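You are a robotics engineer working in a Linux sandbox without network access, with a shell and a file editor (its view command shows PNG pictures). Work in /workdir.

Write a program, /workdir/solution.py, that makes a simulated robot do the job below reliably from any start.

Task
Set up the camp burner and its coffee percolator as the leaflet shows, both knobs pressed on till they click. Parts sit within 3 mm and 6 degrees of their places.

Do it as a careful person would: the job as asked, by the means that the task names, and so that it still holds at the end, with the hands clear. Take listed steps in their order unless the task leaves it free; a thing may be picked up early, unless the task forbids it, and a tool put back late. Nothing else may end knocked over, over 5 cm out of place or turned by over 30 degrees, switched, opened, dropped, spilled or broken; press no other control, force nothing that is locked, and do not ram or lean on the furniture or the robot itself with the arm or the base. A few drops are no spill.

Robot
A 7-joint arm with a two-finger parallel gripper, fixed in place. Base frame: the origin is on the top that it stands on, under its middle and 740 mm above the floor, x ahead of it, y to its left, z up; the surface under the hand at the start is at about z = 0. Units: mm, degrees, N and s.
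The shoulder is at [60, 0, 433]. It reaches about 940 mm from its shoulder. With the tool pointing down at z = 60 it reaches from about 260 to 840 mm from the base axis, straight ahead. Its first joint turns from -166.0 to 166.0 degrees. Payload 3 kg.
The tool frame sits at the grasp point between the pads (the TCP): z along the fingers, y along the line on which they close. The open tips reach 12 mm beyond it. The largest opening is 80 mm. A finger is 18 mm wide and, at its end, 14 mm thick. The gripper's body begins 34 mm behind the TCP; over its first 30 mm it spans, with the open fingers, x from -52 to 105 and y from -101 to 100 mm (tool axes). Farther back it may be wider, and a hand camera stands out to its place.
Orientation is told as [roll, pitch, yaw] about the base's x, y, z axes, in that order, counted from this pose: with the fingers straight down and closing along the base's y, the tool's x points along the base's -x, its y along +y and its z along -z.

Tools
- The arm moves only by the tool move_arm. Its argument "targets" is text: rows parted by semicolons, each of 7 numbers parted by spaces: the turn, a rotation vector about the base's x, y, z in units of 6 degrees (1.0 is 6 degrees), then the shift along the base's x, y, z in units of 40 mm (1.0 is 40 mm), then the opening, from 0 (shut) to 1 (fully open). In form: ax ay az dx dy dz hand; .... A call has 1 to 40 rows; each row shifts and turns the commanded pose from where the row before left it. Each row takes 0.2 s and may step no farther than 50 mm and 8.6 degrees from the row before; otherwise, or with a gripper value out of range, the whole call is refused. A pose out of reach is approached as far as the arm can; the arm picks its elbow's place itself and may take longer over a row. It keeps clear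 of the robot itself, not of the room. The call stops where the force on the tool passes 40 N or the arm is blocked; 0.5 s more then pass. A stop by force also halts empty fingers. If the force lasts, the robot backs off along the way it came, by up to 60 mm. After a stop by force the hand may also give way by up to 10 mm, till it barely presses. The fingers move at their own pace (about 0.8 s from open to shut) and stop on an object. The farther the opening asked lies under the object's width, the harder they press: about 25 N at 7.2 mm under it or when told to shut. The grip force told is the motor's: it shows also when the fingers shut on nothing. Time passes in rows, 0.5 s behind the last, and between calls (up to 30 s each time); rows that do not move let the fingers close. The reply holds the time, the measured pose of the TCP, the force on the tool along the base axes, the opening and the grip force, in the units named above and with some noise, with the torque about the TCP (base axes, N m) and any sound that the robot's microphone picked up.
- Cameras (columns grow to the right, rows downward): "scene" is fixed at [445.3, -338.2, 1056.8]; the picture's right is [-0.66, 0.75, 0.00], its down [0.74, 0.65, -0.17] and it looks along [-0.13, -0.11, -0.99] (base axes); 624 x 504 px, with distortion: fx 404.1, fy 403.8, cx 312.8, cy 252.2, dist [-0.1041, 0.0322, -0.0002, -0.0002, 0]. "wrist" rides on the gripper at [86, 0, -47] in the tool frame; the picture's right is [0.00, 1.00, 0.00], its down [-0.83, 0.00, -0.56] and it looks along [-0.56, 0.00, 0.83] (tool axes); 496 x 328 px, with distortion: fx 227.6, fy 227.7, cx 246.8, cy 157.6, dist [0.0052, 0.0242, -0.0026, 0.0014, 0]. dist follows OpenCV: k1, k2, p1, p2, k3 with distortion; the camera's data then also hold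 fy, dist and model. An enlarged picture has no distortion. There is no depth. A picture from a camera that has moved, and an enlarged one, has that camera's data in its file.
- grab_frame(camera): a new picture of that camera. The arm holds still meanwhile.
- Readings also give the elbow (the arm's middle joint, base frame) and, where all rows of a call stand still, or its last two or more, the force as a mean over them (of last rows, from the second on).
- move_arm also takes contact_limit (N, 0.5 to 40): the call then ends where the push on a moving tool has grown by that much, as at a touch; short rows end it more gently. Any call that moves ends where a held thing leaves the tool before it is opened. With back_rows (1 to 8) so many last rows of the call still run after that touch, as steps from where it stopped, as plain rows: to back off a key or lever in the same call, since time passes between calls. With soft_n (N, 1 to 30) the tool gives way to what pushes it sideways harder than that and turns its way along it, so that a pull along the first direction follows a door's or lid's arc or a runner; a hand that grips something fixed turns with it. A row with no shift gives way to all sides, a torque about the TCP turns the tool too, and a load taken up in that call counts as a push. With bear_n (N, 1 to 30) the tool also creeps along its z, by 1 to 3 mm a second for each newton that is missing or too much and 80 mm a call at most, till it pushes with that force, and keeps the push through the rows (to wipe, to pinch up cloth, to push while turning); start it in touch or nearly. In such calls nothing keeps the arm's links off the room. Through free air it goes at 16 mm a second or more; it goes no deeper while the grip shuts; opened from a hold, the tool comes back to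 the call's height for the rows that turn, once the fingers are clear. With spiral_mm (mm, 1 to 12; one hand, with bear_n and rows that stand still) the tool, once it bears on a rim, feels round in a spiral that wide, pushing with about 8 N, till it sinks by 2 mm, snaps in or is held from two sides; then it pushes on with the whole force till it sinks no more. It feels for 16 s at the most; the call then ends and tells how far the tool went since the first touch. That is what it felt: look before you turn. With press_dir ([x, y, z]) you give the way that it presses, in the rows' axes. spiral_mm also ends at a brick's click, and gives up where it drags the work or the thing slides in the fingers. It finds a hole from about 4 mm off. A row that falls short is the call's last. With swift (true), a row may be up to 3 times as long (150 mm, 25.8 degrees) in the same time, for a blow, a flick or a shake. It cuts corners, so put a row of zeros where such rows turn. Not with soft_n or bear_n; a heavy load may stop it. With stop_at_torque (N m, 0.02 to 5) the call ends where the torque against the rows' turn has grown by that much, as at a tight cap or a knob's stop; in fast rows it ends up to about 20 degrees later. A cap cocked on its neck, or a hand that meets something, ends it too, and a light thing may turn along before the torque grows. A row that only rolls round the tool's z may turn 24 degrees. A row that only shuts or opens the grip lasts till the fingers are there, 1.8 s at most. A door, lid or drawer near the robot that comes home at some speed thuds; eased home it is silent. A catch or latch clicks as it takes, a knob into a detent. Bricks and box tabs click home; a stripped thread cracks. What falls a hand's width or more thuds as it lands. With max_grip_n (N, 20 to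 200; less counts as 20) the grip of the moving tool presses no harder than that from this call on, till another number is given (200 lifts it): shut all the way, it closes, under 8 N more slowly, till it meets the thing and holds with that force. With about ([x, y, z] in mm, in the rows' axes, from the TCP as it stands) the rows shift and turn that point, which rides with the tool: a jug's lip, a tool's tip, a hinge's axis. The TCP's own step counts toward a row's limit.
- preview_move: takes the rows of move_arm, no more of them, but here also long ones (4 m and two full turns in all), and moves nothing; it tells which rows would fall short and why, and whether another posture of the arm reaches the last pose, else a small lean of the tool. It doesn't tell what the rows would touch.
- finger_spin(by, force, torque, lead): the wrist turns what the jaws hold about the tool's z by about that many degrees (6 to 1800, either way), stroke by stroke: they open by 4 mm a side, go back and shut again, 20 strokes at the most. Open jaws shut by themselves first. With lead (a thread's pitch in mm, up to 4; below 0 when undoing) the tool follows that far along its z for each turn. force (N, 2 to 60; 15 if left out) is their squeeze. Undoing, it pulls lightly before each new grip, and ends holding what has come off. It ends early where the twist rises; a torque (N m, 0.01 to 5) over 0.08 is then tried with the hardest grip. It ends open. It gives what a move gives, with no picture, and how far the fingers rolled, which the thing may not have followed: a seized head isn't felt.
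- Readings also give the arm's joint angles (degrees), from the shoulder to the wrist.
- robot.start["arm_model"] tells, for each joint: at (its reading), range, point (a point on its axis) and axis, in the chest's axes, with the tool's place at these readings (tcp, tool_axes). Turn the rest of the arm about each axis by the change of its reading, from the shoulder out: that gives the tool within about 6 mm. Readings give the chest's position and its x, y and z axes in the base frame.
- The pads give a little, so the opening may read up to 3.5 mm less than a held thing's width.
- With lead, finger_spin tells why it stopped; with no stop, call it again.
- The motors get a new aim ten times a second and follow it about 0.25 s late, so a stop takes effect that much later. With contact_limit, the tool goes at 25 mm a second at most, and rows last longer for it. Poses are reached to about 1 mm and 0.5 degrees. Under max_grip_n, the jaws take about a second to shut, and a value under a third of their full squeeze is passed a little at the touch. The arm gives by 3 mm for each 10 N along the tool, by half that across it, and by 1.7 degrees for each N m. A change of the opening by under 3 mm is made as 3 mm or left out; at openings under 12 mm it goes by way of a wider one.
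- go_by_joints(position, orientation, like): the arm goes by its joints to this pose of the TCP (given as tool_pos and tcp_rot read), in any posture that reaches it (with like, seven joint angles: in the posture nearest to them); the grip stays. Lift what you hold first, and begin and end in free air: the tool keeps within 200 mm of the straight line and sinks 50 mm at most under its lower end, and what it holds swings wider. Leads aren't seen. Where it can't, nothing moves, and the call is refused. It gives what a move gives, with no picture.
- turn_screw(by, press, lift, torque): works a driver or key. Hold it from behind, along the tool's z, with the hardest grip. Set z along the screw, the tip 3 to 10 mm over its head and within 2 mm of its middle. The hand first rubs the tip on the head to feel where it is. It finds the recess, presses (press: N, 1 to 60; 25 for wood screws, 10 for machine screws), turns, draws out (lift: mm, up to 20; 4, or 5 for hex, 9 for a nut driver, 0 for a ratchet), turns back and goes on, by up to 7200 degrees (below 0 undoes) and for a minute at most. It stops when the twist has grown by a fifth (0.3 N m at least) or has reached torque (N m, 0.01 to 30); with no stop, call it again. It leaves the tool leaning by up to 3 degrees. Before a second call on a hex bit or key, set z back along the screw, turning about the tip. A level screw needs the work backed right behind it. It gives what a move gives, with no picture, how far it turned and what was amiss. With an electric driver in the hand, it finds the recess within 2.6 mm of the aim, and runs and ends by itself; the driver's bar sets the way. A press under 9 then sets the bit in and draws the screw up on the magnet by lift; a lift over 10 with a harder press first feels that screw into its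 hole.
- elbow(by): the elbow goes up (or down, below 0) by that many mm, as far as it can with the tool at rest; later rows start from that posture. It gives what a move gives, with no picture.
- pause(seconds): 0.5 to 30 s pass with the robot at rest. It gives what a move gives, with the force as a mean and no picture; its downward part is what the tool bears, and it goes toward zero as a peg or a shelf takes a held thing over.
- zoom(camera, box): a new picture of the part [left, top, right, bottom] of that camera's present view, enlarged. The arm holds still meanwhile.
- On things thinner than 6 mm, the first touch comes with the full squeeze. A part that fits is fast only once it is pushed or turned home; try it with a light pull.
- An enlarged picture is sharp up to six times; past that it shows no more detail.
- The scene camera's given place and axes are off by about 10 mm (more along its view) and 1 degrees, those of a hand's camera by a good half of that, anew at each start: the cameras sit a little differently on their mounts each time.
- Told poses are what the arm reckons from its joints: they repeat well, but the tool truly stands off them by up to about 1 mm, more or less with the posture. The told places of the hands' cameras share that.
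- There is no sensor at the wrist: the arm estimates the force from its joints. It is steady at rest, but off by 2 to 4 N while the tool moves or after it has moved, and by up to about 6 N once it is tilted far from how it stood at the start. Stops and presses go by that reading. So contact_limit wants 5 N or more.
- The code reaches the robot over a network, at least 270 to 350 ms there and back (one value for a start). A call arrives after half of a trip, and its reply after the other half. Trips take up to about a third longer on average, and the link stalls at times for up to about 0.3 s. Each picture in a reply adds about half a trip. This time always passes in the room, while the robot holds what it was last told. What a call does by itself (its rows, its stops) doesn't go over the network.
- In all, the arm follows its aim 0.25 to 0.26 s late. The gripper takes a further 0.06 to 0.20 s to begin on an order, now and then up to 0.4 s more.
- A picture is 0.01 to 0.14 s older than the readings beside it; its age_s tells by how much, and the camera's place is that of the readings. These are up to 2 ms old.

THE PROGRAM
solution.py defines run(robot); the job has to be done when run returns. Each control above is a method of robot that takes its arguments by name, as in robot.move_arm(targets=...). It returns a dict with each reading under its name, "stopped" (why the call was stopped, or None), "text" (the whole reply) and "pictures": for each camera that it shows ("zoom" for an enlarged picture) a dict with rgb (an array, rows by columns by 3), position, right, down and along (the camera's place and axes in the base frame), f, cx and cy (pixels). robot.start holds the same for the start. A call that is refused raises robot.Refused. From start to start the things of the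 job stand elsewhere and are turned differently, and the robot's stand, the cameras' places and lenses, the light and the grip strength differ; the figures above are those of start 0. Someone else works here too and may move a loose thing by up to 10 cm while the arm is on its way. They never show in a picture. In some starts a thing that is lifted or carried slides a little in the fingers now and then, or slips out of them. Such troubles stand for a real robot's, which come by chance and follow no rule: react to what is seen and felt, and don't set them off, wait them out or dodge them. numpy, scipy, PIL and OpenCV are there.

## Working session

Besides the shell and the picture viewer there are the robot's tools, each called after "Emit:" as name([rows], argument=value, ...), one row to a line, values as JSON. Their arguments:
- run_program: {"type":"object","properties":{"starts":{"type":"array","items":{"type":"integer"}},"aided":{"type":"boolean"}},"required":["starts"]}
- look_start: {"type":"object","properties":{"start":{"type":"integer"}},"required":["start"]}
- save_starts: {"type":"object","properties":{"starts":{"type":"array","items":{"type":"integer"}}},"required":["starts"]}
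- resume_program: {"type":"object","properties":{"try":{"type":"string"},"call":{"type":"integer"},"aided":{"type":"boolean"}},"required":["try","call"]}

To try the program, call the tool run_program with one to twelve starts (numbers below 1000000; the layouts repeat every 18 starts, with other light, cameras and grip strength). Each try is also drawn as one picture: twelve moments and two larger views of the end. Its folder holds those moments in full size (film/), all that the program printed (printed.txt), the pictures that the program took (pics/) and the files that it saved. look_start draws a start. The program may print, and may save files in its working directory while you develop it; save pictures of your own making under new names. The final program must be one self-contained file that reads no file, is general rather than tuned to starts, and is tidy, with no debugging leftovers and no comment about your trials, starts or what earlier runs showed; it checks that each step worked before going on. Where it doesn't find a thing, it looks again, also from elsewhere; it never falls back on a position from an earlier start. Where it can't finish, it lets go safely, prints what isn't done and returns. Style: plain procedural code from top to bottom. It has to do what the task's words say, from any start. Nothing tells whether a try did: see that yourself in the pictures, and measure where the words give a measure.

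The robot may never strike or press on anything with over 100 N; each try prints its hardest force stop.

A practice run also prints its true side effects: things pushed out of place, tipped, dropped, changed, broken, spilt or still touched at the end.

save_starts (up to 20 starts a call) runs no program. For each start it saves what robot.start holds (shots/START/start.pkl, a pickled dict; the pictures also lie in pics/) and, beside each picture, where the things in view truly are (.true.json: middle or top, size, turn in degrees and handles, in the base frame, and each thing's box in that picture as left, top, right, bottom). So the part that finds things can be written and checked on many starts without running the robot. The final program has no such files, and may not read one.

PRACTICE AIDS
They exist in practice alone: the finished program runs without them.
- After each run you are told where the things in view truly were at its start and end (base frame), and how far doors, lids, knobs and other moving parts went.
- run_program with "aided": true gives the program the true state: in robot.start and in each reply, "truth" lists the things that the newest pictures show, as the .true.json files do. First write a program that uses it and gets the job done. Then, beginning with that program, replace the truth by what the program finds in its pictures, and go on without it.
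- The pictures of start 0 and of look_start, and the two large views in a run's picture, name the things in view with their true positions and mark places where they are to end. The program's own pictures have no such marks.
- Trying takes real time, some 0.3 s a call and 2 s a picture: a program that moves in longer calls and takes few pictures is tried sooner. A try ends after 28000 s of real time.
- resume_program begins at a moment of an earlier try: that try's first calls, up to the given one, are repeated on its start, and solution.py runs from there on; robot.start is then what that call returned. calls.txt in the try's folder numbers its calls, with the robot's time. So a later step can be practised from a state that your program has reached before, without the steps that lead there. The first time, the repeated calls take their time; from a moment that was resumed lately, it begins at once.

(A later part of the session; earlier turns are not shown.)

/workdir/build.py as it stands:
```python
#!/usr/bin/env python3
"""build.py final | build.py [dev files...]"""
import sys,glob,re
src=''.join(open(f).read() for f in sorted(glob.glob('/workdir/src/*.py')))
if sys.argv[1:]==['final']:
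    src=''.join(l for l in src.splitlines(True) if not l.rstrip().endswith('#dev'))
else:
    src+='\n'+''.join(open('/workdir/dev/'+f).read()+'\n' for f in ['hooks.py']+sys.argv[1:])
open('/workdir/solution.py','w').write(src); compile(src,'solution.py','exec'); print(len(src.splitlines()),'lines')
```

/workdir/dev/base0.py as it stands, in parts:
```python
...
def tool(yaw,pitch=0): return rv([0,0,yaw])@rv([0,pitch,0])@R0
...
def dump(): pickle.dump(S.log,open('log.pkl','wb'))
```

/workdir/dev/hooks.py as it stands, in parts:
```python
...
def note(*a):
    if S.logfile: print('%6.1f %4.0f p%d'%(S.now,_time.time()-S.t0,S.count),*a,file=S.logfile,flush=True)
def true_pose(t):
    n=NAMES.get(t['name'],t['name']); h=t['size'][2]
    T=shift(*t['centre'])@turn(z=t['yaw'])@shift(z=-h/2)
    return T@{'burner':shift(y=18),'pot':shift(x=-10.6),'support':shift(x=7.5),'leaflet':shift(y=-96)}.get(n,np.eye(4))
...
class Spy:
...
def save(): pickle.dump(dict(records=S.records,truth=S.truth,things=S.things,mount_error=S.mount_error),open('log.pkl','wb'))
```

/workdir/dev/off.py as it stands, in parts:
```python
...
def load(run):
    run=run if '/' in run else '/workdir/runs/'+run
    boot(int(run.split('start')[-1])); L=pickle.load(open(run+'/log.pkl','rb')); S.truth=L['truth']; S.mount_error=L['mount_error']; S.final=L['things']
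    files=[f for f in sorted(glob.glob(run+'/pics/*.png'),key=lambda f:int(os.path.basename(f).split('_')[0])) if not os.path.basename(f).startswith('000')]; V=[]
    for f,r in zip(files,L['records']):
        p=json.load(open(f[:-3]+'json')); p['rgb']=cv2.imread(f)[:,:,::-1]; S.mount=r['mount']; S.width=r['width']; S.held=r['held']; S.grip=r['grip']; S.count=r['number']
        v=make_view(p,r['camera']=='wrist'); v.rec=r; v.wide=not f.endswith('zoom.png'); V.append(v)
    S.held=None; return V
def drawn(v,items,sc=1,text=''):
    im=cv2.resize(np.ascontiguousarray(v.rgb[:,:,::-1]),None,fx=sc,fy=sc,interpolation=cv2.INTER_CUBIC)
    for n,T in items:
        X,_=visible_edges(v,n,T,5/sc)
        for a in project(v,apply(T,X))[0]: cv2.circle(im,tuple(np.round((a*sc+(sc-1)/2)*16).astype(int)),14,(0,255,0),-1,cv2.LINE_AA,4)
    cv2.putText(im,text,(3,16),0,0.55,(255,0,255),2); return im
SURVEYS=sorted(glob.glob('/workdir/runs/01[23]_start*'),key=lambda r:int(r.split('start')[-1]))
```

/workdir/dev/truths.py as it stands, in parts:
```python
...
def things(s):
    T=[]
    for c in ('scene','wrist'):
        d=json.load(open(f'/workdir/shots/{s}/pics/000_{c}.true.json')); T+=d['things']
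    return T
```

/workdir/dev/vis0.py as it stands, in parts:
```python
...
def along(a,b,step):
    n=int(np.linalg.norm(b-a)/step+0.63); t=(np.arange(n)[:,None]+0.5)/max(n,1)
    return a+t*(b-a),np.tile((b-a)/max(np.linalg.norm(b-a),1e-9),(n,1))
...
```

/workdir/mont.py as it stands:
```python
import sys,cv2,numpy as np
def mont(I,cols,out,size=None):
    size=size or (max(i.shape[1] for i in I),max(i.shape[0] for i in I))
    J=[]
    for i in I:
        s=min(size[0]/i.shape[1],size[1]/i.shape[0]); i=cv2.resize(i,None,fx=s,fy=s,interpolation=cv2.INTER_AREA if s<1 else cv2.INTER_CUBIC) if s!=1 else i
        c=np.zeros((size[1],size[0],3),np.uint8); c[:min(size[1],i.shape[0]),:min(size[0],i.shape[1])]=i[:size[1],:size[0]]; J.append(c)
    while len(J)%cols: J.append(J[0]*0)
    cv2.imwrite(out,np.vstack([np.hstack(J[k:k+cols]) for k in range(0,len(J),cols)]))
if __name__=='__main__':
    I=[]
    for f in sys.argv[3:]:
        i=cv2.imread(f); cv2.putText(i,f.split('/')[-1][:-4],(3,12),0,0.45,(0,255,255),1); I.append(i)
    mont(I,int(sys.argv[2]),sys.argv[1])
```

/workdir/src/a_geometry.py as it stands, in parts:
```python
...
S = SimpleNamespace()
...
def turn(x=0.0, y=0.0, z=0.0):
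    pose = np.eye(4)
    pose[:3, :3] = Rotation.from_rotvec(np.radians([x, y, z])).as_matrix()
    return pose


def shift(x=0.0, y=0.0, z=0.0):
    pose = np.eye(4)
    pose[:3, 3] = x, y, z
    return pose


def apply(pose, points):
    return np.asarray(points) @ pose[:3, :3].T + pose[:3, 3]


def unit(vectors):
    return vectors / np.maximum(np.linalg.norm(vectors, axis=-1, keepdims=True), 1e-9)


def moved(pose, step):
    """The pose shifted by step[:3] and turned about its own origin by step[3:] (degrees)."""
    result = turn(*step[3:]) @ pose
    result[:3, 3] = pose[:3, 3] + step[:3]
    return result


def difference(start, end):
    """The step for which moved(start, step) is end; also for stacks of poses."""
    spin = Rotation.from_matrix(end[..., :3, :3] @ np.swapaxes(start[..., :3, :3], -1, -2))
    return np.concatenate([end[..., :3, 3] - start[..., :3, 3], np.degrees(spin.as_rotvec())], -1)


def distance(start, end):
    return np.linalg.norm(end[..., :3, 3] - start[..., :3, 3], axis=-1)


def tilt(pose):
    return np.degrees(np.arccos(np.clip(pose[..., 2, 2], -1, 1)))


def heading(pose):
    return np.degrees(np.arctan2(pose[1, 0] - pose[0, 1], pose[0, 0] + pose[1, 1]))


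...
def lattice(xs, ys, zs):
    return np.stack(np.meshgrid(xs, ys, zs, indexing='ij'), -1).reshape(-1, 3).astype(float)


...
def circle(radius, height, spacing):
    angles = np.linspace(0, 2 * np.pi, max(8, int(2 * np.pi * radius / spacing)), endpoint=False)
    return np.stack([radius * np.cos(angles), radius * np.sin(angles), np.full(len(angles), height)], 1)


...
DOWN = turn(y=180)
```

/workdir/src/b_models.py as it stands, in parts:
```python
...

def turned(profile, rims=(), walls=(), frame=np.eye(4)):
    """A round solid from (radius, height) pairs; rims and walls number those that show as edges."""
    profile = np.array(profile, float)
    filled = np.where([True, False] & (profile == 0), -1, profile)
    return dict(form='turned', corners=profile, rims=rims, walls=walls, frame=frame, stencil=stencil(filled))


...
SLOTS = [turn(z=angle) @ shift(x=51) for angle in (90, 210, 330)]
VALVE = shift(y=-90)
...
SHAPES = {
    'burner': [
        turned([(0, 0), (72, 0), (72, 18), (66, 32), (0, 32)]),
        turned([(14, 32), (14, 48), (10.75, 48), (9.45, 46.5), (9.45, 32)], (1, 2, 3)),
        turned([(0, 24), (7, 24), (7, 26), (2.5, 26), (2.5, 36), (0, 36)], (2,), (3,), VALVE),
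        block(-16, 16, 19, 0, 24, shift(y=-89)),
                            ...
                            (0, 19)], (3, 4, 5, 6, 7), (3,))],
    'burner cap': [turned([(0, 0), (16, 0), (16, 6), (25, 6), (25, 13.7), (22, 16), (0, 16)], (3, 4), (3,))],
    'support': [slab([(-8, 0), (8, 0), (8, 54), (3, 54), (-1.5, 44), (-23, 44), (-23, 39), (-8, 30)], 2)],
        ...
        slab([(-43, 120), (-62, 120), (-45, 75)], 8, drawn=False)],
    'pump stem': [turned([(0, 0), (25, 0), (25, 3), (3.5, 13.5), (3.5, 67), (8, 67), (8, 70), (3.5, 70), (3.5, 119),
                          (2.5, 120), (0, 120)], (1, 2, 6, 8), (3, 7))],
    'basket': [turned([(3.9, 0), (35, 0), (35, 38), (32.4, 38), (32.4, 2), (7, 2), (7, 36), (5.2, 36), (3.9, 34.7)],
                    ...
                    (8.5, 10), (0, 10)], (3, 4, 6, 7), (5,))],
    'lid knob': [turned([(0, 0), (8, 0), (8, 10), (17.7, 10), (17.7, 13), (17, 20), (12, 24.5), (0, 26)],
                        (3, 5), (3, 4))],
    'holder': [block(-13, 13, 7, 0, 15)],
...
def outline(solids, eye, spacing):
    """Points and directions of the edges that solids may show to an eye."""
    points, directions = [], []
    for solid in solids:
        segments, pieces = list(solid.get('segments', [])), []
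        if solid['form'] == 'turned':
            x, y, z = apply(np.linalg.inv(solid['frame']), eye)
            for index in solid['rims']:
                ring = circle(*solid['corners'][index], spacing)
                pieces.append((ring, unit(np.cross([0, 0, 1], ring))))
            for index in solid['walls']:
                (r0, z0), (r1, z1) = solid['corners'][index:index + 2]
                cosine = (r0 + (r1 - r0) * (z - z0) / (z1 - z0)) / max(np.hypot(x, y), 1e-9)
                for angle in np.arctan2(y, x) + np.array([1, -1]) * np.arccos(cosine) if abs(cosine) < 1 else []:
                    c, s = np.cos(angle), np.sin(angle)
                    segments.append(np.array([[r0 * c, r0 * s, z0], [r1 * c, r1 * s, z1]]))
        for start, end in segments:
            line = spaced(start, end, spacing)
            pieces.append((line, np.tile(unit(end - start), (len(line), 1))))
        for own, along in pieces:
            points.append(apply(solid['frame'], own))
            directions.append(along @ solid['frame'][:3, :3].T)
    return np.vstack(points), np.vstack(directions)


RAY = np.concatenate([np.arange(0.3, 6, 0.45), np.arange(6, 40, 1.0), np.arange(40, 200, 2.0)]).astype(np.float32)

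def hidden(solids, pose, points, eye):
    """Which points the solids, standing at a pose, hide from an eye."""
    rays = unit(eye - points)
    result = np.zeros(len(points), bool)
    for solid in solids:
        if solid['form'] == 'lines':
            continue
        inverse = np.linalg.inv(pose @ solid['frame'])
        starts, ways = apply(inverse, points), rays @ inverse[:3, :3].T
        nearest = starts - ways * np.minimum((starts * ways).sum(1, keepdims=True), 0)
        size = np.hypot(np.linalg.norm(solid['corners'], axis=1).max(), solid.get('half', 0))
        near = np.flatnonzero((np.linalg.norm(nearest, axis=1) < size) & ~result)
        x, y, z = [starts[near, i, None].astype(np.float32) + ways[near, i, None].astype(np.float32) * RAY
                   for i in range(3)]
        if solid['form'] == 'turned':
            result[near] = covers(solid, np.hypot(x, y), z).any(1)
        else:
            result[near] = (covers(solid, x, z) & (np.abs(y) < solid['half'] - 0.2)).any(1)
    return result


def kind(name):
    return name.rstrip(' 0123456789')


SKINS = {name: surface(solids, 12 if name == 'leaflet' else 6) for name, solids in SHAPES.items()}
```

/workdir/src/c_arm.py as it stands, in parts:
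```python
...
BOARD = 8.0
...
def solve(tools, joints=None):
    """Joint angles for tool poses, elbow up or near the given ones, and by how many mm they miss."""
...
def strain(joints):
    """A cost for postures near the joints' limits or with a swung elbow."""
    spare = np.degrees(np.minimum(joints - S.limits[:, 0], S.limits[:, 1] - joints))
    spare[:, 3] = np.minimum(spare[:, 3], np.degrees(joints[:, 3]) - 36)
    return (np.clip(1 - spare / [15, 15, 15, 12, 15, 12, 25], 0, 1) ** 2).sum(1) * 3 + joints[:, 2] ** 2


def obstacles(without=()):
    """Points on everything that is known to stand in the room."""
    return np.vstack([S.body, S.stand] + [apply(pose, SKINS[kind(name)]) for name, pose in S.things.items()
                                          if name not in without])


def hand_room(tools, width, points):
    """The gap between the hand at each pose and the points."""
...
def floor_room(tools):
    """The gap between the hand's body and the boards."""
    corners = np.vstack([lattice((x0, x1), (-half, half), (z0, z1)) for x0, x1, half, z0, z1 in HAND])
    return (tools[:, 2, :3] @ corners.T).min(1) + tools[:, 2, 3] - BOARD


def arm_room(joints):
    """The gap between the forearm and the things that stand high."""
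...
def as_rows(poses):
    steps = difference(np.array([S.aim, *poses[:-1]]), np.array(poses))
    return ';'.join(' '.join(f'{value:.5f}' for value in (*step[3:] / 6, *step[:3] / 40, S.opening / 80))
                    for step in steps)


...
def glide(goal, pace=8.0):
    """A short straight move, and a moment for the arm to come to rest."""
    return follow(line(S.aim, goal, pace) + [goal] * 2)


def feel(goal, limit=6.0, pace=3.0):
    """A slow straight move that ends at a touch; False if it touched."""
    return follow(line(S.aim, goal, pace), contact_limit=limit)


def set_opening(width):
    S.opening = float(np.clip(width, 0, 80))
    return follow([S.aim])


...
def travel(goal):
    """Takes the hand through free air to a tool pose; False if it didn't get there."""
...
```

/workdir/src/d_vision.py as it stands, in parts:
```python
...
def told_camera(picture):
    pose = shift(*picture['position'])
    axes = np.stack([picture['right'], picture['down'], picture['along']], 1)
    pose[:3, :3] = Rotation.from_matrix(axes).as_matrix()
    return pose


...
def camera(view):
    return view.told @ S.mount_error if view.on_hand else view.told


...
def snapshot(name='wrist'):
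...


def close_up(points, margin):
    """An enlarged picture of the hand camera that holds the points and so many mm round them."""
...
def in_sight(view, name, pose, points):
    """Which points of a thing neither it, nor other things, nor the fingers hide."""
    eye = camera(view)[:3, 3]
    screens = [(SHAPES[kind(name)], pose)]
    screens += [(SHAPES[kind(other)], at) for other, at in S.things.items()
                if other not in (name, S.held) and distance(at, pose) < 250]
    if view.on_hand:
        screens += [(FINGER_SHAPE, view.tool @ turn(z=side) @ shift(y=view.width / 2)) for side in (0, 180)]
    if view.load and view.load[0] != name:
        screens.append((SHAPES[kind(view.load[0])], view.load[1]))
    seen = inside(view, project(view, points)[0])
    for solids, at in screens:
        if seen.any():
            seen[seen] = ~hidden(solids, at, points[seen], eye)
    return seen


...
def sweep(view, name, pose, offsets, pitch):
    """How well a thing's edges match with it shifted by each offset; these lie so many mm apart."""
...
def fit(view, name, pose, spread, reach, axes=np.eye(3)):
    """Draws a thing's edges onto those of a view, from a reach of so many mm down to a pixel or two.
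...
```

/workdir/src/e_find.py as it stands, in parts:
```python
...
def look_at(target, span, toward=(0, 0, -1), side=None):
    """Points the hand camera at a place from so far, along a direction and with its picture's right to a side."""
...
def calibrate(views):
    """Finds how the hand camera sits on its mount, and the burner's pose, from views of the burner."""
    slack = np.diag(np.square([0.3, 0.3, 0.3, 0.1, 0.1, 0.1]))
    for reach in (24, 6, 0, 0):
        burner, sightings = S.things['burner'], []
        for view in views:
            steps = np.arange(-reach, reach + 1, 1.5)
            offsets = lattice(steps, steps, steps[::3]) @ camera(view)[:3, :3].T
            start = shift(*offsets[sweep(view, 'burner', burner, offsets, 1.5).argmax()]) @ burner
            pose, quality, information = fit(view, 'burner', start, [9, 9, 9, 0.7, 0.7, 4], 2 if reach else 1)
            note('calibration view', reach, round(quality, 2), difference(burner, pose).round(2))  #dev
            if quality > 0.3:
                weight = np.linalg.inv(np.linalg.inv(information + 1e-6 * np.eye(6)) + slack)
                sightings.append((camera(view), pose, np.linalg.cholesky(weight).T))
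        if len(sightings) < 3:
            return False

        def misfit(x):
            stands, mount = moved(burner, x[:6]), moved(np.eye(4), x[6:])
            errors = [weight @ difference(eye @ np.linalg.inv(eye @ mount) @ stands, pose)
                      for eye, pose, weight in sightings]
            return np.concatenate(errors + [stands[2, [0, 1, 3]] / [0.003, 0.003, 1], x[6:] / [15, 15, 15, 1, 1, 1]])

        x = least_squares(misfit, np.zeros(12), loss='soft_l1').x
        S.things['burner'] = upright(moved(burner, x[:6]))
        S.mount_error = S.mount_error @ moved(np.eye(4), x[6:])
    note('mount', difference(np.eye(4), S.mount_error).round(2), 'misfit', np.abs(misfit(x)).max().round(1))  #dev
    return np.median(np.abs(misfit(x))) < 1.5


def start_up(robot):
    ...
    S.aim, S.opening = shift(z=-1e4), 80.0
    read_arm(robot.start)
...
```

```bash
cd /workdir; cat >> src/d_vision.py <<'E'


def match(view, name, starts, reach, spread, axes=np.eye(3), pitch=1.0):
    """The best fit from several starting poses, each of them tried up to so many mm across the first two axes."""
    steps = np.arange(-reach, reach + 0.1, pitch)
    offsets = lattice(steps, steps, [0]) @ axes.T
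    scores = np.array([sweep(view, name, start, offsets, pitch) for start in starts])
    fits = [fit(view, name, shift(*offsets[scores[index].argmax()]) @ starts[index], spread, 1.5 * pitch, axes)
            for index in np.argsort(-scores.max(1))[:4]]
    return max(fits, key=lambda result: result[1])


# The height of the rim by which each part is best known.
MAIN_RIM = {'gas knob': 14, 'burner head': 26, 'burner cap': 13, 'support': 44, 'pot': 120, 'pump stem': 3,
            'basket': 38, 'spreader plate': 3, 'lid': 8, 'lid knob': 14, 'burner': 48}


def stances(view, name, pose, leans):
    """Poses on the table, on a board or across its edge that keep a part's main rim on the same line of sight."""
    eye, height = camera(view)[:3, 3], MAIN_RIM[kind(name)]
    sight = apply(pose, (0, 0, height)) - eye
    options = [(np.eye(4), 0), (np.eye(4), BOARD)]
    options += [(turn(*circle_point), 5.5) for lean in leans for circle_point in circle(lean, 0, 9)]
    return [shift(*(eye + sight * (foot + lean[2, 2] * height - eye[2]) / sight[2])) @ lean
            @ turn(z=heading(pose)) @ shift(z=-height) for lean, foot in options]


def measure_loose(view, name, pose, reach=5):
    """The pose of a loose part near the given one, and how well it fits."""
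    yaws = {'support': 5, 'pot': 10}.get(kind(name), 0.01)
    level = match(view, name, stances(view, name, pose, ()), reach, [9, 9, 0.7, 0.5, 0.5, yaws])
    if kind(name) == 'support':
        return fit(view, name, level[0], [2, 2, 0.7, 1.5, 3, yaws], 1)[:2]
    leans = (4, 8) if name == 'pot' else (7, 14, 21)
    leaning = match(view, name, stances(view, name, level[0], leans)[2:], 4, [9, 9, 1.5, 5, 5, yaws])
    return leaning[:2] if leaning[1] > level[1] + 0.04 and tilt(leaning[0]) > 2.5 else level[:2]
E
cat > tmp/u2.py <<'E'
exec(open('/workdir/dev/off.py').read())
import time; out={}; I=[]; t0=time.time()
for run in SURVEYS[int(sys.argv[1])::2]:
    V=load(run); S.things={}
    for v in V:
        n=v.rec.get('of')
        if not n: continue
        t=S.truth[n]; T0=true_pose(t); T,q=measure_loose(v,n,shift(1,-2,0)@T0)
        h=t['size'][2]; c=apply(T,({'pot':10.6,'support':-7.5}.get(kind(n),0),0,h/2))-t['centre']
        out.setdefault(kind(n),[]).append((run[-2:],v.number,q,c,tilt(T),t['tilt'],T,n,run))
pickle.dump(out,open(f'/workdir/tmp/fit{sys.argv[1]}.pkl','wb')); print(time.time()-t0)
E
cat > tmp/u3.py <<'E'
import pickle,numpy as np
np.set_printoptions(suppress=True,precision=1)
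A=[pickle.load(open(f'/workdir/tmp/fit{i}.pkl','rb')) for i in (0,1)]
for k in A[0]:
    L=A[0][k]+A[1][k]; q=np.array([l[2] for l in L]); c=np.array([l[3] for l in L])
    print('%-15s n%d q min %.2f med %.2f'%(k,len(L),q.min(),np.median(q)),'med',np.median(c,0),' bad:',' '.join('%s/%d q%.2f e%.1f t%d/%d;'%(l[0],l[1],l[2],np.linalg.norm(l[3]),l[4],l[5]) for l in L if np.linalg.norm(l[3])>2.2 or abs(l[4]-l[5])>3.5)[:330])
E
python3 tmp/u2.py 0 & python3 tmp/u2.py 1; wait; python3 tmp/u3.py
```

```text
18.68511962890625
21.547210454940796
basket          n13 q min 0.88 med 0.92 med [ 0.  -0.  -0.2]  bad: 
spreader plate  n8 q min 0.82 med 0.88 med [-0.2 -0.4 -0.3]  bad: 
lid             n25 q min 0.80 med 0.87 med [ 0.1 -0.  -0.1]  bad: 
burner head     n13 q min 0.84 med 0.89 med [ 0.1  0.1 -0.4]  bad: 24/18 q0.92 e2.7 t0/0; 28/3 q0.92 e2.5 t4/4; 35/17 q0.90 e2.3 t0/0;
support         n73 q min 0.54 med 0.71 med [0.1 0.  0. ]  bad: t1/11 q0.69 e9.0 t0/0; 28/15 q0.68 e8.5 t0/0; 35/11 q0.83 e3.4 t0/0; 18/14 q0.74 e8.8 t1/0; 23/15 q0.59 e8.7 t0/0; 31/10 q0.71 e8.7 t1/0;
pot             n25 q min 0.33 med 0.53 med [ 0.5 -0.3 -0.2]  bad: t1/12 q0.42 e2.7 t7/7; 24/3 q0.43 e2.2 t0/0; 28/21 q0.61 e7.9 t0/0; 33/21 q0.65 e4.5 t3/0; 35/3 q0.33 e2.6 t0/0; 18/22 q0.60 e6.7 t5/0; 21/21 q0.60 e8.7 t6/0; 23/22 q0.41 e8.4 t0/0; 25/22 q0.64 e7.7 t5/0; 31/11 q0.43 e8.6 t0/0;
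pump stem       n22 q min 0.12 med 0.73 med [ 0.1  0.1 -0.2]  bad: 22/8 q0.23 e5.4 t7/17; 22/16 q0.12 e4.0 t0/17; 24/23 q0.36 e2.2 t6/12; 33/8 q0.44 e3.8 t7/13; 18/17 q0.38 e17.4 t19/0; 21/17 q0.75 e8.3 t0/0; 25/18 q0.79 e8.1 t0/0; 34/8 q0.38 e16.4 t6/16;
burner cap      n14 q min 0.87 med 0.93 med [ 0.1  0.3 -0.2]  bad: t1/17 q0.91 e0.9 t8/0; 22/4 q0.92 e1.2 t7/0; 21/4 q0.95 e0.5 t6/0; 34/4 q0.96 e1.5 t7/0;
gas knob        n14 q min 0.83 med 0.90 med [ 0.2 -0.3 -0.2]  bad: 
lid knob        n19 q min 0.50 med 0.63 med [ 0.8  0.  -2.5]  bad: t1/23 q0.65 e3.4 t18/0; 20/15 q0.59 e2.4 t12/17; 20/23 q0.72 e0.7 t5/17; 22/10 q0.53 e4.5 t5/0; 24/15 q0.65 e3.0 t15/0; 24/21 q0.63 e3.9 t18/0; 28/10 q0.69 e2.9 t13/0; 33/10 q0.51 e2.4 t10/22; 33/18 q0.50 e1.4 t10/22; 35/23 q0.66 e2.5 t3/0; 18/10 q0.56 e0.8 t7/20; 21/18 q0.57 e3.4 t19/0; 23/10 q0.70 e2.7 t14/0; 23/19 q0.54 e2.7 
```

```bash
cd /workdir; cat > tmp/u4.py <<'E'
exec(open('/workdir/dev/off.py').read())
A=[pickle.load(open(f'/workdir/tmp/fit{i}.pkl','rb')) for i in (0,1)]; I=[]; C={}
for k,idx in eval(sys.argv[1]):
    L=A[0][k]+A[1][k]
    for i in idx:
        l=L[i]; V=load(l[8]); S.things={}; v=V[l[1]-1]; t=S.truth[l[7]]
        T=l[6] if t['tilt'] or k!='lid knob' else shift(*l[6][:2,3],8)
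        I.append(drawn(v,[(l[7],T)],1,'%s/%d q%.2f t%d/%d'%(l[0],l[1],l[2],l[4],l[5]))[:,84:-84])
mont(I,5,'/workdir/tmp/a.png')
E
python3 tmp/u4.py "[('pot',(0,2,5,8,16)),('lid knob',(0,1,3,6,12)),('pump stem',(2,3,6)),('support',(0,9))]"
```

```text
(no output)
```

View /workdir/tmp/a.png

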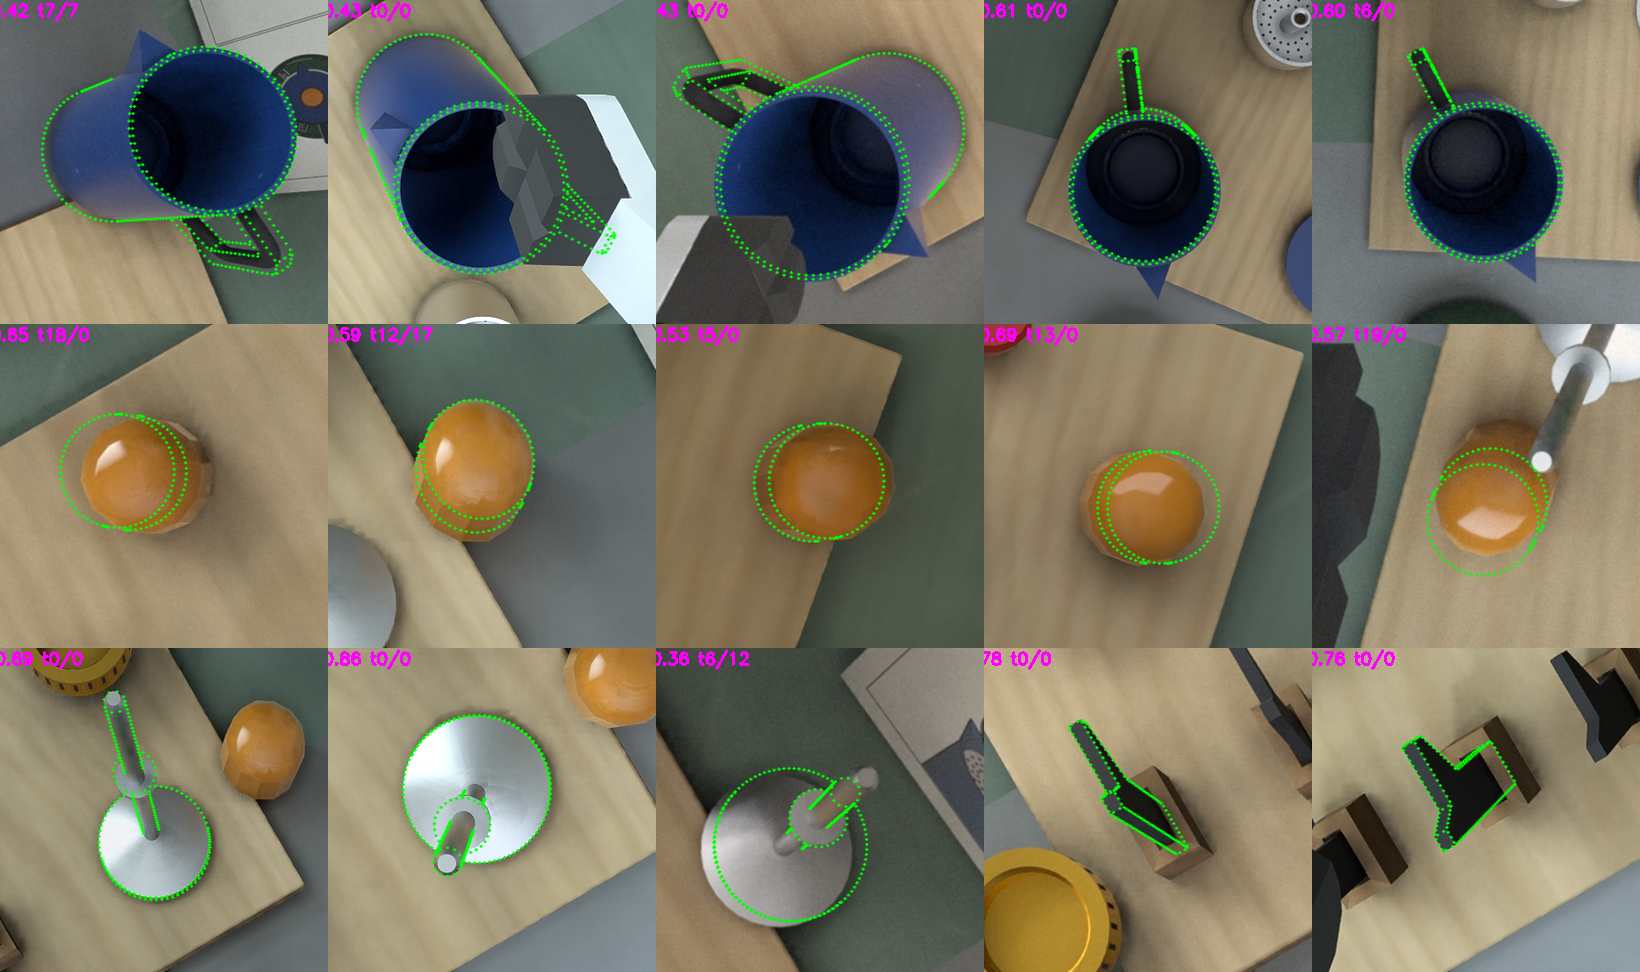

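```bash
cd /workdir; python3 - <<'E'
import re
def sub(f,a,b):
    s=open(f).read(); assert s.count(a)==1,(f,a,s.count(a)); open(f,'w').write(s.replace(a,b))
f='src/b_models.py'
sub(f,'''def turned(profile, rims=(), walls=(), frame=np.eye(4)):
    """A round solid from (radius, height) pairs; rims and walls number those that show as edges."""''','''def turned(profile, rims=(), walls=(), frame=np.eye(4)):
    """A round solid from (radius, height) pairs; rims numbers its sharp corners, walls the faces that outline it."""''')
sub(f,'''            x, y, z = apply(np.linalg.inv(solid['frame']), eye)
''','''            x, y, z = own_eye = apply(np.linalg.inv(solid['frame']), eye)
            for index in {wall + end for wall in solid['walls'] for end in (0, 1)} - set(solid['rims']):
                ring = circle(*solid['corners'][index], spacing)
                sight = own_eye - ring
                outward = (sight * unit(ring * [1, 1, 0])).sum(1)
                below, above = (rise * outward - run * sight[:, 2] > 0
                                for run, rise in np.diff(solid['corners'][index - 1:index + 2], axis=0))
                pieces.append((ring[below != above], unit(np.cross([0, 0, 1], ring[below != above]))))
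''')
sub(f,'''        nearest = starts - ways * np.minimum((starts * ways).sum(1, keepdims=True), 0)
        size = np.hypot(np.linalg.norm(solid['corners'], axis=1).max(), solid.get('half', 0))
        near = np.flatnonzero((np.linalg.norm(nearest, axis=1) < size) & ~result)
''','''        ahead = np.maximum(-(starts * ways).sum(1, keepdims=True), 0)
        size = np.hypot(np.linalg.norm(solid['corners'], axis=1).max(), solid.get('half', 0))
        near = np.flatnonzero((np.linalg.norm(starts + ahead * ways, axis=1) < size) & ~result)
        starts = starts + np.maximum(ahead - size, 0) * ways
''')
sub(f,"np.arange(40, 200, 2.0)","np.arange(40, 260, 2.0)")
sub(f,'''[turned([(0, 0), (8, 0), (8, 10), (17.7, 10), (17.7, 13), (17, 20), (12, 24.5), (0, 26)],
                        (3, 5), (3, 4))]''','''[turned([(0, 0), (17.7, 0), (17.5, 8), (16.7, 15), (15, 20), (12, 23.5), (7, 25.5), (0, 26)],
                        (1,), (1, 2, 3, 4, 5))]''')
sub(f,"(25, 13.7), (22, 16), (0, 16)], (3, 4), (3,))]","(25, 13.7), (22, 16), (0, 16)], (3,), (3, 4))]")
sub(f,"(8, 70), (3.5, 70), (3.5, 119),\n                          (2.5, 120), (0, 120)], (1, 2, 6, 8), (3, 7))]","(8, 70), (3.5, 70), (3.5, 119),\n                          (2.5, 120), (0, 120)], (1, 2, 6, 9), (3, 7))]")
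f='src/d_vision.py'
sub(f,'''    if view.on_hand:
        screens +=''','''    if kind(name) == 'support' and name != S.held:
        screens.append((SHAPES['holder'], pose))
    if view.on_hand:
        screens +=''')
f='src/e_find.py'
sub(f,'''            start = shift(*offsets[sweep(view, 'burner', burner, offsets, 1.5).argmax()]) @ burner
            pose, quality, information = fit(view, 'burner', start, [9, 9, 9, 0.7, 0.7, 4], 2 if reach else 1)
''','''            start = shift(*offsets[sweep(view, 'burner', burner, offsets, 1.5).argmax()]) @ burner
            starts = [start @ turn(z=yaw) for yaw in (np.arange(-6, 6.1, 1.5) if reach else [0])]
            pose, quality, information = match(view, 'burner', starts, 1, [9, 9, 9, 0.7, 0.7, 4])
''')
sub(f,"            note('calibration view', reach, round(quality, 2), difference(burner, pose).round(2))  #dev\n","")
sub(f,"for reach in (24, 6, 0, 0):","for reach in (24, 4.5, 0):")
sub(f,"if quality > 0.3:","if quality > 0.5:")
E
cat > src/f_job.py <<'E'


# ---------------------------------------------------------------- taking a part

# Where a part is held: its width there, then the heights of the pads' middle, of the lowest place for the
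# fingertips and of the top of what they press on.
HOLDS = {'gas knob': (28, 10, 1.5, 14), 'burner head': (48, 24, 14, 26), 'burner cap': (50, 11.5, 1.5, 13.7),
         'support': (4, 42, 20, 54), 'pot': (3.5, 111, 90, 120), 'pump stem': (7, 111, 90, 120),
         'basket': (14, 34, 10, 36), 'spreader plate': (17, 12, 3.7, 12), 'lid': (24, 20, 11, 22),
         'lid knob': (35, 10, 1.5, 16)}
# Where a part goes: what takes it, its pose on that, and how far it slides in.
SEATS = {'gas knob': ('burner', VALVE @ shift(z=26), 10), 'burner head': ('burner', shift(z=32), 16),
         'burner cap': ('burner head', shift(z=20), 6),
         **{f'support {index + 1}': ('burner', slot @ shift(z=34), 14) for index, slot in enumerate(SLOTS)},
         'pot': ('burner', shift(z=78), 10), 'pump stem': ('pot', shift(z=3), 117),
         'basket': ('pump stem', shift(z=70), 50), 'spreader plate': ('pump stem', shift(z=108), 12),
         'lid': ('pot', shift(z=114), 10), 'lid knob': ('lid', shift(z=10), 12)}
KEYED = ('support', 'pot')
KNOBS = ('gas knob', 'lid knob')
PITCHES = (0, 10, 20, 30, 38, 46, -10, -20)


def seat_of(name):
    return S.things[SEATS[name][0]] @ SEATS[name][1]


def gap_for(name):
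    """How far the jaws are opened round a part."""
    return HOLDS[kind(name)][0] + (8 if name == 'basket' else 13)


def holds(name, pitch):
    """Tool poses, in a part's frame, that hold it with the hand pitched by so much."""
    _, middle, lowest, _ = HOLDS[kind(name)]
    height = max(middle, lowest + 8.8 * np.cos(np.radians(pitch)) + 9 * abs(np.sin(np.radians(pitch))))
    hand = DOWN @ turn(y=pitch) @ shift(z=-3.2)
    if name == 'pot':
        return np.array([turn(z=angle + side) @ shift(y=41.7, z=height) @ turn(x=2) @ turn(z=yaw) @ hand
                         for angle in range(-45, 46, 15) for side in (0, 180) for yaw in (0, 180)])
    return np.array([shift(z=height) @ turn(z=yaw) @ hand for yaw in range(0, 360, 180 if kind(name) in KEYED else 15)])


def work_costs(tools, rise, width, near, far):
    """The cost of coming straight down by rise to each tool pose; near are points that may come closer."""
    joints, miss = solve(tools)
    upper, upper_miss = solve(shift(*rise) @ tools, joints)
    costs = np.full(len(tools), np.inf)
    able = np.flatnonzero((miss < 0.5) & (upper_miss < 0.5) & (floor_room(tools) > 3))
    if len(able):
        way = [shift(*rise * share) @ tools[able] for share in np.linspace(0, 1, int(np.linalg.norm(rise) / 25) + 2)]
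        far = far[np.linalg.norm(far - tools[0, :3, 3], axis=1) < 380]
        room = np.min([hand_room(poses, width, far) for poses in way]
                      + [floor_room(way[0]), arm_room(joints[able]), 4 * hand_room(way[0], width, near) + 6], 0)
        costs[able] = np.where(room > 6.1, strain(joints[able]) + strain(upper[able]) + 25 / np.maximum(room, 1), np.inf)
    return costs


def placings(name, grip):
    """Poses of a part on its seat and their costs, for a part that sits so in the hand."""
    seat = seat_of(name)
    poses = np.array([seat @ turn(z=yaw) for yaw in ([0] if kind(name) in KEYED else range(0, 360, 15))])
    tools = poses @ np.linalg.inv(grip)
    near = np.vstack([apply(S.things[other], SKINS[kind(other)]) for other in S.built])
    costs = work_costs(tools, seat[:3, 2] * (SEATS[name][2] + 30), gap_for(name), near, obstacles([name, *S.built]))
    return poses, costs


def raised_clear(name, pose, hold):
    """A hold moved up a leaning part until the fingertips clear the board, and the overlap that is left."""
    tips = lattice((-9, 9), np.array([-1, 1]) * (gap_for(name) / 2 + 14), [12])
    if tilt(pose) > 2:
        hold = shift(z=max(0, BOARD + 1 - apply(pose @ hold, tips)[:, 2].min()) / pose[2, 2]) @ hold
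    return hold, HOLDS[kind(name)][3] - apply(hold, tips)[:, 2].mean()


def plan_holds(name):
    """The holds that let the arm both take a part and seat it, the best first."""
    pose, options = S.things[name], []
    own, others = apply(pose, SKINS[kind(name)]), obstacles([name])
    for pitch in PITCHES:
        candidates, overlaps = map(np.array, zip(*[raised_clear(name, pose, hold) for hold in holds(name, pitch)]))
        costs = work_costs(pose @ candidates, pose[:3, 2] * 35, gap_for(name), own, others)
        costs += (pitch / (22 if pitch > 0 else 12)) ** 2 + np.where(overlaps > 4, 0.3 * np.maximum(10 - overlaps, 0), np.inf)
        costs += 0.1 * np.linalg.norm(solve(pose @ candidates)[0] - S.joints, axis=1)
        seating = None
        for index in np.flatnonzero(np.isfinite(costs)):
            if seating is None or kind(name) in KEYED:
                seating = placings(name, np.linalg.inv(candidates[index]))[1].min()
            options.append((costs[index] + seating, pitch, index, candidates[index]))
    return sorted((option for option in options if np.isfinite(option[0])), key=lambda option: option[0])


def holding():
    return abs(S.width - HOLDS[kind(S.held)][0] + 1) < (2.5 if S.width < 10 else 4)


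def in_reach(goal):
    return 'fall short' not in S.robot.preview_move(targets=as_rows([goal]))['text']


def take(name):
    """Picks a part up; False if it isn't in the hand afterwards."""
    refused = set()
    for _ in range(8):
        options = [option for option in plan_holds(name) if option[1:3] not in refused]
        if not options:
            return False
        cost, pitch, index, hold = options[0]
        note('hold', name, 'cost %.1f' % cost, 'pitch', pitch, index, 'of', len(options))  #dev
        pose = S.things[name]
        S.opening = gap_for(name)
        if not travel(pose @ shift(z=35) @ hold) or not in_reach(pose @ hold):
            refused.add((pitch, index))
            continue
        if not look_again(name):
            return False
        change = difference(pose, S.things[name])
        if np.abs(change).max() > 4:
            continue
        pose = S.things[name]
        hold = raised_clear(name, pose, holds(name, pitch)[index])[0]
        glide(pose @ shift(z=30) @ hold)
        feel(pose @ hold, pace=5)
        short = distance(S.tool, pose @ hold)
        if short < 4:
            set_opening(0)
            S.held, S.grip = name, np.linalg.inv(S.tool) @ pose
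            note('shut', S.width, 'short %.1f' % short)  #dev
            if holding() and glide(shift(z=35) @ S.aim, 5) and holding():
                return True
            S.held = None
        refused.add((pitch, index))
        set_opening(gap_for(name))
        glide(pose @ shift(z=35) @ hold, 5)
    return False


# ---------------------------------------------------------------- seating a part

def measure_held(view):
    """Updates how the part sits in the hand; False if it isn't seen there."""
    axes, pose = view.tool[:3, :3][:, [0, 2, 1]], view.tool @ S.grip
    starts = [view.tool @ turn(y=angle) @ S.grip for angle in (0, -3, 3, -7, 7, -12, 12)]
    found, quality, _ = match(view, S.held, starts, 4, [3, 3, 1, 2, 2, 4], axes)
    note('in hand', S.held, 'q %.2f' % quality, difference(S.grip, np.linalg.inv(view.tool) @ found).round(1))  #dev
    if quality > 0.35:
        S.grip = np.linalg.inv(view.tool) @ found
        view.load = S.held, found
    return quality > 0.35


def measure_built(view, name):
    """Corrects the pose of a thing of the assembly, and carries the rest along."""
    pose = S.things[name]
    found, quality, _ = match(view, name, [pose], 2, [1.5, 1.5, 0.5, 0.3, 0.3, 1])
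    note('target', name, 'q %.2f' % quality, difference(pose, found).round(1))  #dev
    if quality > 0.45:
        for other in S.built:
            S.things[other] = found @ np.linalg.inv(pose) @ S.things[other]
    return quality > 0.45


def settle(goal):
    """Moves to a pose and takes out what the arm falls short of it."""
    glide(goal)
    miss = difference(S.tool, goal)
    if np.abs(miss).max() > 0.3:
        glide(moved(S.aim, miss))


def seat(name):
    """Sets the held part on its seat and lets go; False if it didn't go home."""
    base, _, depth = SEATS[name]
    poses, costs = placings(name, S.grip)
    spin = np.linalg.inv(seat_of(name)) @ poses[costs.argmin()]

    def over(height):
        return seat_of(name) @ spin @ shift(z=height) @ np.linalg.inv(S.grip)

    note('seat', name, 'cost %.1f' % costs.min())  #dev
    if not travel(over(depth + 30)) or not holding():
        return False
    for _ in range(3):
        view = close_up(np.vstack([apply(S.tool @ S.grip, SKINS[kind(name)]), apply(seat_of(name), (0, 0, depth))]), 12)
        measure_held(view)
        measure_built(view, base)
        settle(over(depth + 4))
        feel(shift(*seat_of(name)[:3, 2] * -(depth + 7)) @ S.aim, 7)
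        left = difference(over(0), S.tool)
        note('sunk', left.round(1), S.force, S.width)  #dev
        if name in KNOBS:
            S.clicked = False
            feel(shift(z=-20) @ S.aim, 30, 1.5)
            left = difference(over(0), S.tool)
            note('pressed', left.round(1), S.force, S.width, S.clicked)  #dev
        if left[2] < 3 or S.clicked:
            break
        glide(over(depth + 30), 5)
    S.clicked = False
    S.things[name], S.held = seat_of(name) @ spin, None
    S.built.append(name)
    set_opening(gap_for(name))
    glide(shift(z=45) @ S.aim, 5)
    view = close_up(apply(S.things[name], SKINS[kind(name)]), 12)
    found, quality, _ = match(view, name, [S.things[name]], 3, [3, 3, 3, 4, 4, 4])
    note('check', name, 'q %.2f' % quality, difference(S.things[name], found).round(1))  #dev
    return True
E
cat > dev/job1.py <<'E'
def refresh(name=None):
    for n,t in S.truth.items():
        if kind(n) in SHAPES and n not in S.built and n!=S.held and (n==name or name is None): S.things[n]=true_pose(t)
def look_again(name):
    for k in range(2):
        view=close_up(apply(S.things[name],SKINS[kind(name)]),15)
        pose,q=measure_loose(view,name,S.things[name]); t=S.truth[name]
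        note('look',name,'q %.2f'%q,'tilt %.1f/%d'%(tilt(pose),t['tilt']),'err',(apply(pose,({'pot':10.6,'support':-7.5}.get(kind(name),0),0,t['size'][2]/2))-t['centre']).round(1),'z %.1f'%pose[2,3])
        if q>0.4: S.things[name]=pose; return True
        snapshot(); note('MOVED?',distance(S.things[name],true_pose(S.truth[name]))); refresh(name); return True
def prepare(robot):
    start_up(robot); S.built=['burner']
    scene=told_camera(robot.start['pictures']['scene']); aim=scene[:3,3]-scene[:3,2]*scene[2,3]/scene[2,2]
    glide(shift(z=max(0,390-S.tool[2,3]))@S.tool,20)
    look_at(aim,460); snapshot()
    B=true_pose(S.truth['burner']); S.things['burner']=B
    out=unit(B[:3,3]-S.base); side=np.cross([0,0,1],out); views=[]; tilted={}
    pts=lambda n:apply(S.things[n] if n in S.things else true_pose(S.truth[n]),SKINS[kind(n)])
    for away,sd in ((240,-side),(-240,side)):
        P=B[:3,3]+away*out
        look_at(P,440,side=sd); snapshot()
        for n in list(S.truth):
            if kind(n) in SHAPES and S.truth[n]['tilt'] and np.linalg.norm(true_pose(S.truth[n])[:3,3]-P)<260: tilted[n]=close_up(pts(n),25)
        views.append(close_up(pts('burner'),25))
    snapshot('scene')
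    for a in (0,90,180):
        if look_at(B[:3,3]+[0,0,48],215,side=turn(z=a)[:3,:3]@side): views.append(close_up(pts('burner'),15))
    calibrate(views); refresh()
    for n in [k for k in S.things if kind(k)=='support']: S.things['holder'+n[-2:]]=S.things[n]
    for n,v in tilted.items(): S.things[n]=measure_loose(v,n,S.things[n])[0]
def run(robot):
    robot=Spy(robot); prepare(robot)
    try:
        for name in SEATS:
            if not take(name): print('take failed',name); break
            if not seat(name): print('seat failed',name); break
        glide(shift(z=60)@S.aim); snapshot('scene')
    finally: save()
E
./build.py job1.py
cat > tmp/u5.py <<'E'
exec(open('/workdir/dev/off.py').read())
import time
A=[pickle.load(open(f'/workdir/tmp/fit{i}.pkl','rb')) for i in (0,1)]
for run in SURVEYS[int(sys.argv[1])::2]:
    load(run); S.things={n:true_pose(t) for n,t in S.truth.items() if kind(n) in SHAPES}; S.built=['burner']; o=[]; t0=time.time()
    for k in A[0]:
        for l in A[0][k]+A[1][k]:
            if l[8]==run and l[5]: S.things[l[7]]=l[6]
    for n in [k for k in S.things if kind(k)=='support']: S.things['holder'+n[-2:]]=S.things[n]
    for name in SEATS:
        P=plan_holds(name); o.append('%4.1f/%-3d'%P[0][:2] if P else '  NONE  '); S.things[name]=seat_of(name); S.built.append(name)
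    print(run[-2:],' '.join(o),'%.0fs'%(time.time()-t0),flush=True)
E
python3 tmp/u5.py 0 & python3 tmp/u5.py 1; wait
```

```text
1038 lines
18  2.5/0    4.1/20   2.6/10   3.1/0    2.6/0    3.2/10   2.2/0    1.8/0     NONE    4.8/10   3.0/0    2.8/10  8s
t1  5.3/30   2.0/10   8.7/38   2.5/0    4.4/10    NONE    1.9/0    2.2/10   2.5/0    6.6/20   3.3/10   3.3/20  9s
21  4.9/20   2.1/0    3.8/20   2.6/0    2.6/0     NONE    2.0/0    1.8/0    6.9/20   4.2/0    3.0/0    2.9/10  8s
20   NONE     NONE    1.8/0    2.6/0    3.2/10    NONE    1.8/0    3.0/20   2.1/0    5.8/20   3.0/0    4.6/20  9s
23  3.1/10   3.3/20    NONE     NONE    2.8/0     NONE    1.9/0    1.9/0    5.3/20   4.1/0    3.1/0    3.5/20  10s
22  2.4/10   2.2/10   2.2/10   4.3/10   2.7/0    3.4/10   2.8/20   1.8/0     NONE    5.2/10   3.0/0    2.8/0   8s
25  1.9/0    2.2/10   3.9/10   3.4/0    2.9/0    3.3/10   2.7/10   1.8/0    6.8/20   4.1/0    3.0/0     NONE   8s
24  3.4/0    1.9/0    4.4/20   2.5/0    3.4/10   2.4/0    1.8/0    8.3/46   2.2/0     NONE    3.3/10   4.7/-10 10s
31 10.7/38   2.0/0    3.4/-10  2.6/0    2.6/0    2.4/0    1.8/0    2.6/20   2.2/0    7.1/20   3.3/10   3.3/20  10s
28  5.2/20   2.5/10   2.4/0    2.6/0    2.6/0     NONE    2.1/0    1.8/0    5.7/20   4.1/0    3.0/0    3.0/10  8s
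33  2.7/10   2.3/10   2.4/0    3.2/0    2.6/0    3.7/10   2.9/20   1.8/0     NONE    4.4/0    3.0/0    5.4/20  9s
34  2.6/10   2.1/0    2.3/10    NONE    2.7/0    6.1/30   1.8/0    1.9/0     NONE    4.5/0    3.0/0    5.2/20  10s
35  2.3/10   2.4/0    1.8/0    4.5/0    4.5/20   9.0/-20  1.8/0    2.0/0    2.9/10    NONE    3.4/10   4.6/30  10s
```

```bash
cd /workdir
cat > tmp/u6.py <<'E'
exec(open('/workdir/dev/off.py').read())
A=[pickle.load(open(f'/workdir/tmp/fit{i}.pkl','rb')) for i in (0,1)]
for run in SURVEYS[int(sys.argv[1])::2]:
    load(run); S.things={n:true_pose(t) for n,t in S.truth.items() if kind(n) in SHAPES}; S.built=['burner']
    for k in A[0]:
        for l in A[0][k]+A[1][k]:
            if l[8]==run and l[5]: S.things[l[7]]=l[6]
    for n in [k for k in S.things if kind(k)=='support']: S.things['holder'+n[-2:]]=S.things[n]
    for name in SEATS:
        if not plan_holds(name):
            pose=S.things[name]; own,oth=apply(pose,SKINS[kind(name)]),obstacles([name]); r=[]
            for p in PITCHES:
                H,ov=map(np.array,zip(*[raised_clear(name,pose,h) for h in holds(name,p)])); c=work_costs(pose@H,pose[:3,2]*35,gap_for(name),own,oth)
                c0=work_costs(pose@H,pose[:3,2]*35,gap_for(name),own,own[:1]+[0,0,-300])
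                pl=[np.isfinite(placings(name,np.linalg.inv(h))[1].min()) for h in (H if kind(name) in KEYED else H[:1])]
                r.append('%d:%d/%d/%d,%s'%(p,(ov>4).sum(),np.isfinite(c0).sum(),np.isfinite(c).sum(),''.join('01'[int(x)] for x in pl)))
            keep=dict(S.things); bl=[]
            for o in [o for o in keep if o not in S.built and o!=name]:
                S.things={k:v for k,v in keep.items() if k!=o}
                if plan_holds(name): bl.append(o)
            S.things=keep; st=S.stand; S.stand=st[:1]
            if plan_holds(name): bl.append('STAND')
            S.stand=st
            print(run[-2:],name,'tilt %d'%tilt(pose),' '.join(r),bl,flush=True)
        S.things[name]=seat_of(name); S.built.append(name)
E
python3 tmp/u6.py 0 & python3 tmp/u6.py 1; wait
```

```text
t1 support 3 tilt 0 0:2/2/0,11 10:2/1/0,11 20:2/1/0,11 30:2/1/0,10 38:2/1/0,10 46:2/1/0,10 -10:2/2/0,11 -20:2/1/0,11 ['pump stem']
18 basket tilt 0 0:24/0/0,1 10:24/0/0,1 20:24/0/0,1 30:24/0/0,1 38:24/0/0,0 46:24/0/0,0 -10:24/0/0,1 -20:24/0/0,1 []
21 support 3 tilt 0 0:2/2/0,11 10:2/2/0,11 20:2/2/0,11 30:2/2/0,11 38:2/1/0,01 46:2/0/0,01 -10:2/2/0,11 -20:2/2/0,11 ['pump stem']
20 gas knob tilt 0 0:24/0/0,1 10:24/0/0,1 20:24/0/0,1 30:24/10/0,1 38:24/13/0,1 46:24/14/0,1 -10:24/0/0,1 -20:24/0/0,1 ['STAND']
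20 burner head tilt 0 0:24/0/0,1 10:24/0/0,1 20:24/0/0,1 30:24/11/0,1 38:24/13/0,1 46:24/14/0,1 -10:24/0/0,1 -20:24/0/0,1 ['pump stem', 'STAND']
23 burner cap tilt 21 0:2/0/0,1 10:2/0/0,1 20:3/1/0,1 30:1/5/1,1 38:1/5/1,1 46:0/4/1,1 -10:2/0/0,1 -20:3/1/0,1 []
20 support 3 tilt 0 0:2/1/0,11 10:2/1/0,11 20:2/1/0,11 30:2/1/0,10 38:2/1/0,00 46:2/1/1,00 -10:2/2/0,11 -20:2/1/0,11 ['pot', 'pump stem']
23 support 1 tilt 0 0:2/2/2,00 10:2/2/2,00 20:2/2/2,00 30:2/1/1,00 38:2/1/1,00 46:2/1/1,00 -10:2/2/2,00 -20:2/2/2,00 ['pot']
23 support 3 tilt 0 0:2/2/1,00 10:2/2/1,00 20:2/2/2,00 30:2/2/1,00 38:2/1/1,01 46:2/0/0,01 -10:2/2/0,00 -20:2/2/0,00 ['pot']
22 basket tilt 0 0:24/0/0,1 10:24/0/0,1 20:24/0/0,1 30:24/0/0,1 38:24/0/0,0 46:24/0/0,0 -10:24/0/0,1 -20:24/0/0,1 []
25 lid knob tilt 9 0:24/0/0,1 10:24/0/0,1 20:14/0/0,1 30:10/0/0,1 38:8/0/0,1 46:4/0/0,1 -10:24/0/0,1 -20:14/0/0,1 []
24 spreader plate tilt 0 0:24/0/0,1 10:24/0/0,1 20:24/0/0,1 30:0/0/0,1 38:0/0/0,1 46:0/0/0,1 -10:24/0/0,1 -20:24/0/0,1 []
28 support 3 tilt 0 0:2/2/0,11 10:2/2/0,11 20:2/2/0,11 30:2/2/0,01 38:2/1/0,01 46:2/0/0,01 -10:2/2/0,11 -20:2/2/0,11 ['pump stem']
34 support 1 tilt 0 0:2/2/2,00 10:2/2/2,00 20:2/2/2,00 30:2/1/1,01 38:2/1/1,01 46:2/1/1,01 -10:2/2/2,00 -20:2/2/2,00 ['pot']
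33 basket tilt 0 0:24/0/0,1 10:24/0/0,1 20:24/0/0,1 30:24/0/0,1 38:24/0/0,0 46:24/0/0,0 -10:24/0/0,1 -20:24/0/0,1 []
34 basket tilt 0 0:24/0/0,1 10:24/0/0,1 20:24/0/0,1 30:24/0/0,1 38:24/0/0,0 46:24/0/0,0 -10:24/0/0,1 -20:24/0/0,1 []
35 spreader plate tilt 0 0:24/0/0,1 10:24/0/0,1 20:24/0/0,1 30:0/0/0,1 38:0/0/0,1 46:0/0/0,1 -10:24/0/0,1 -20:24/0/0,1 []
```

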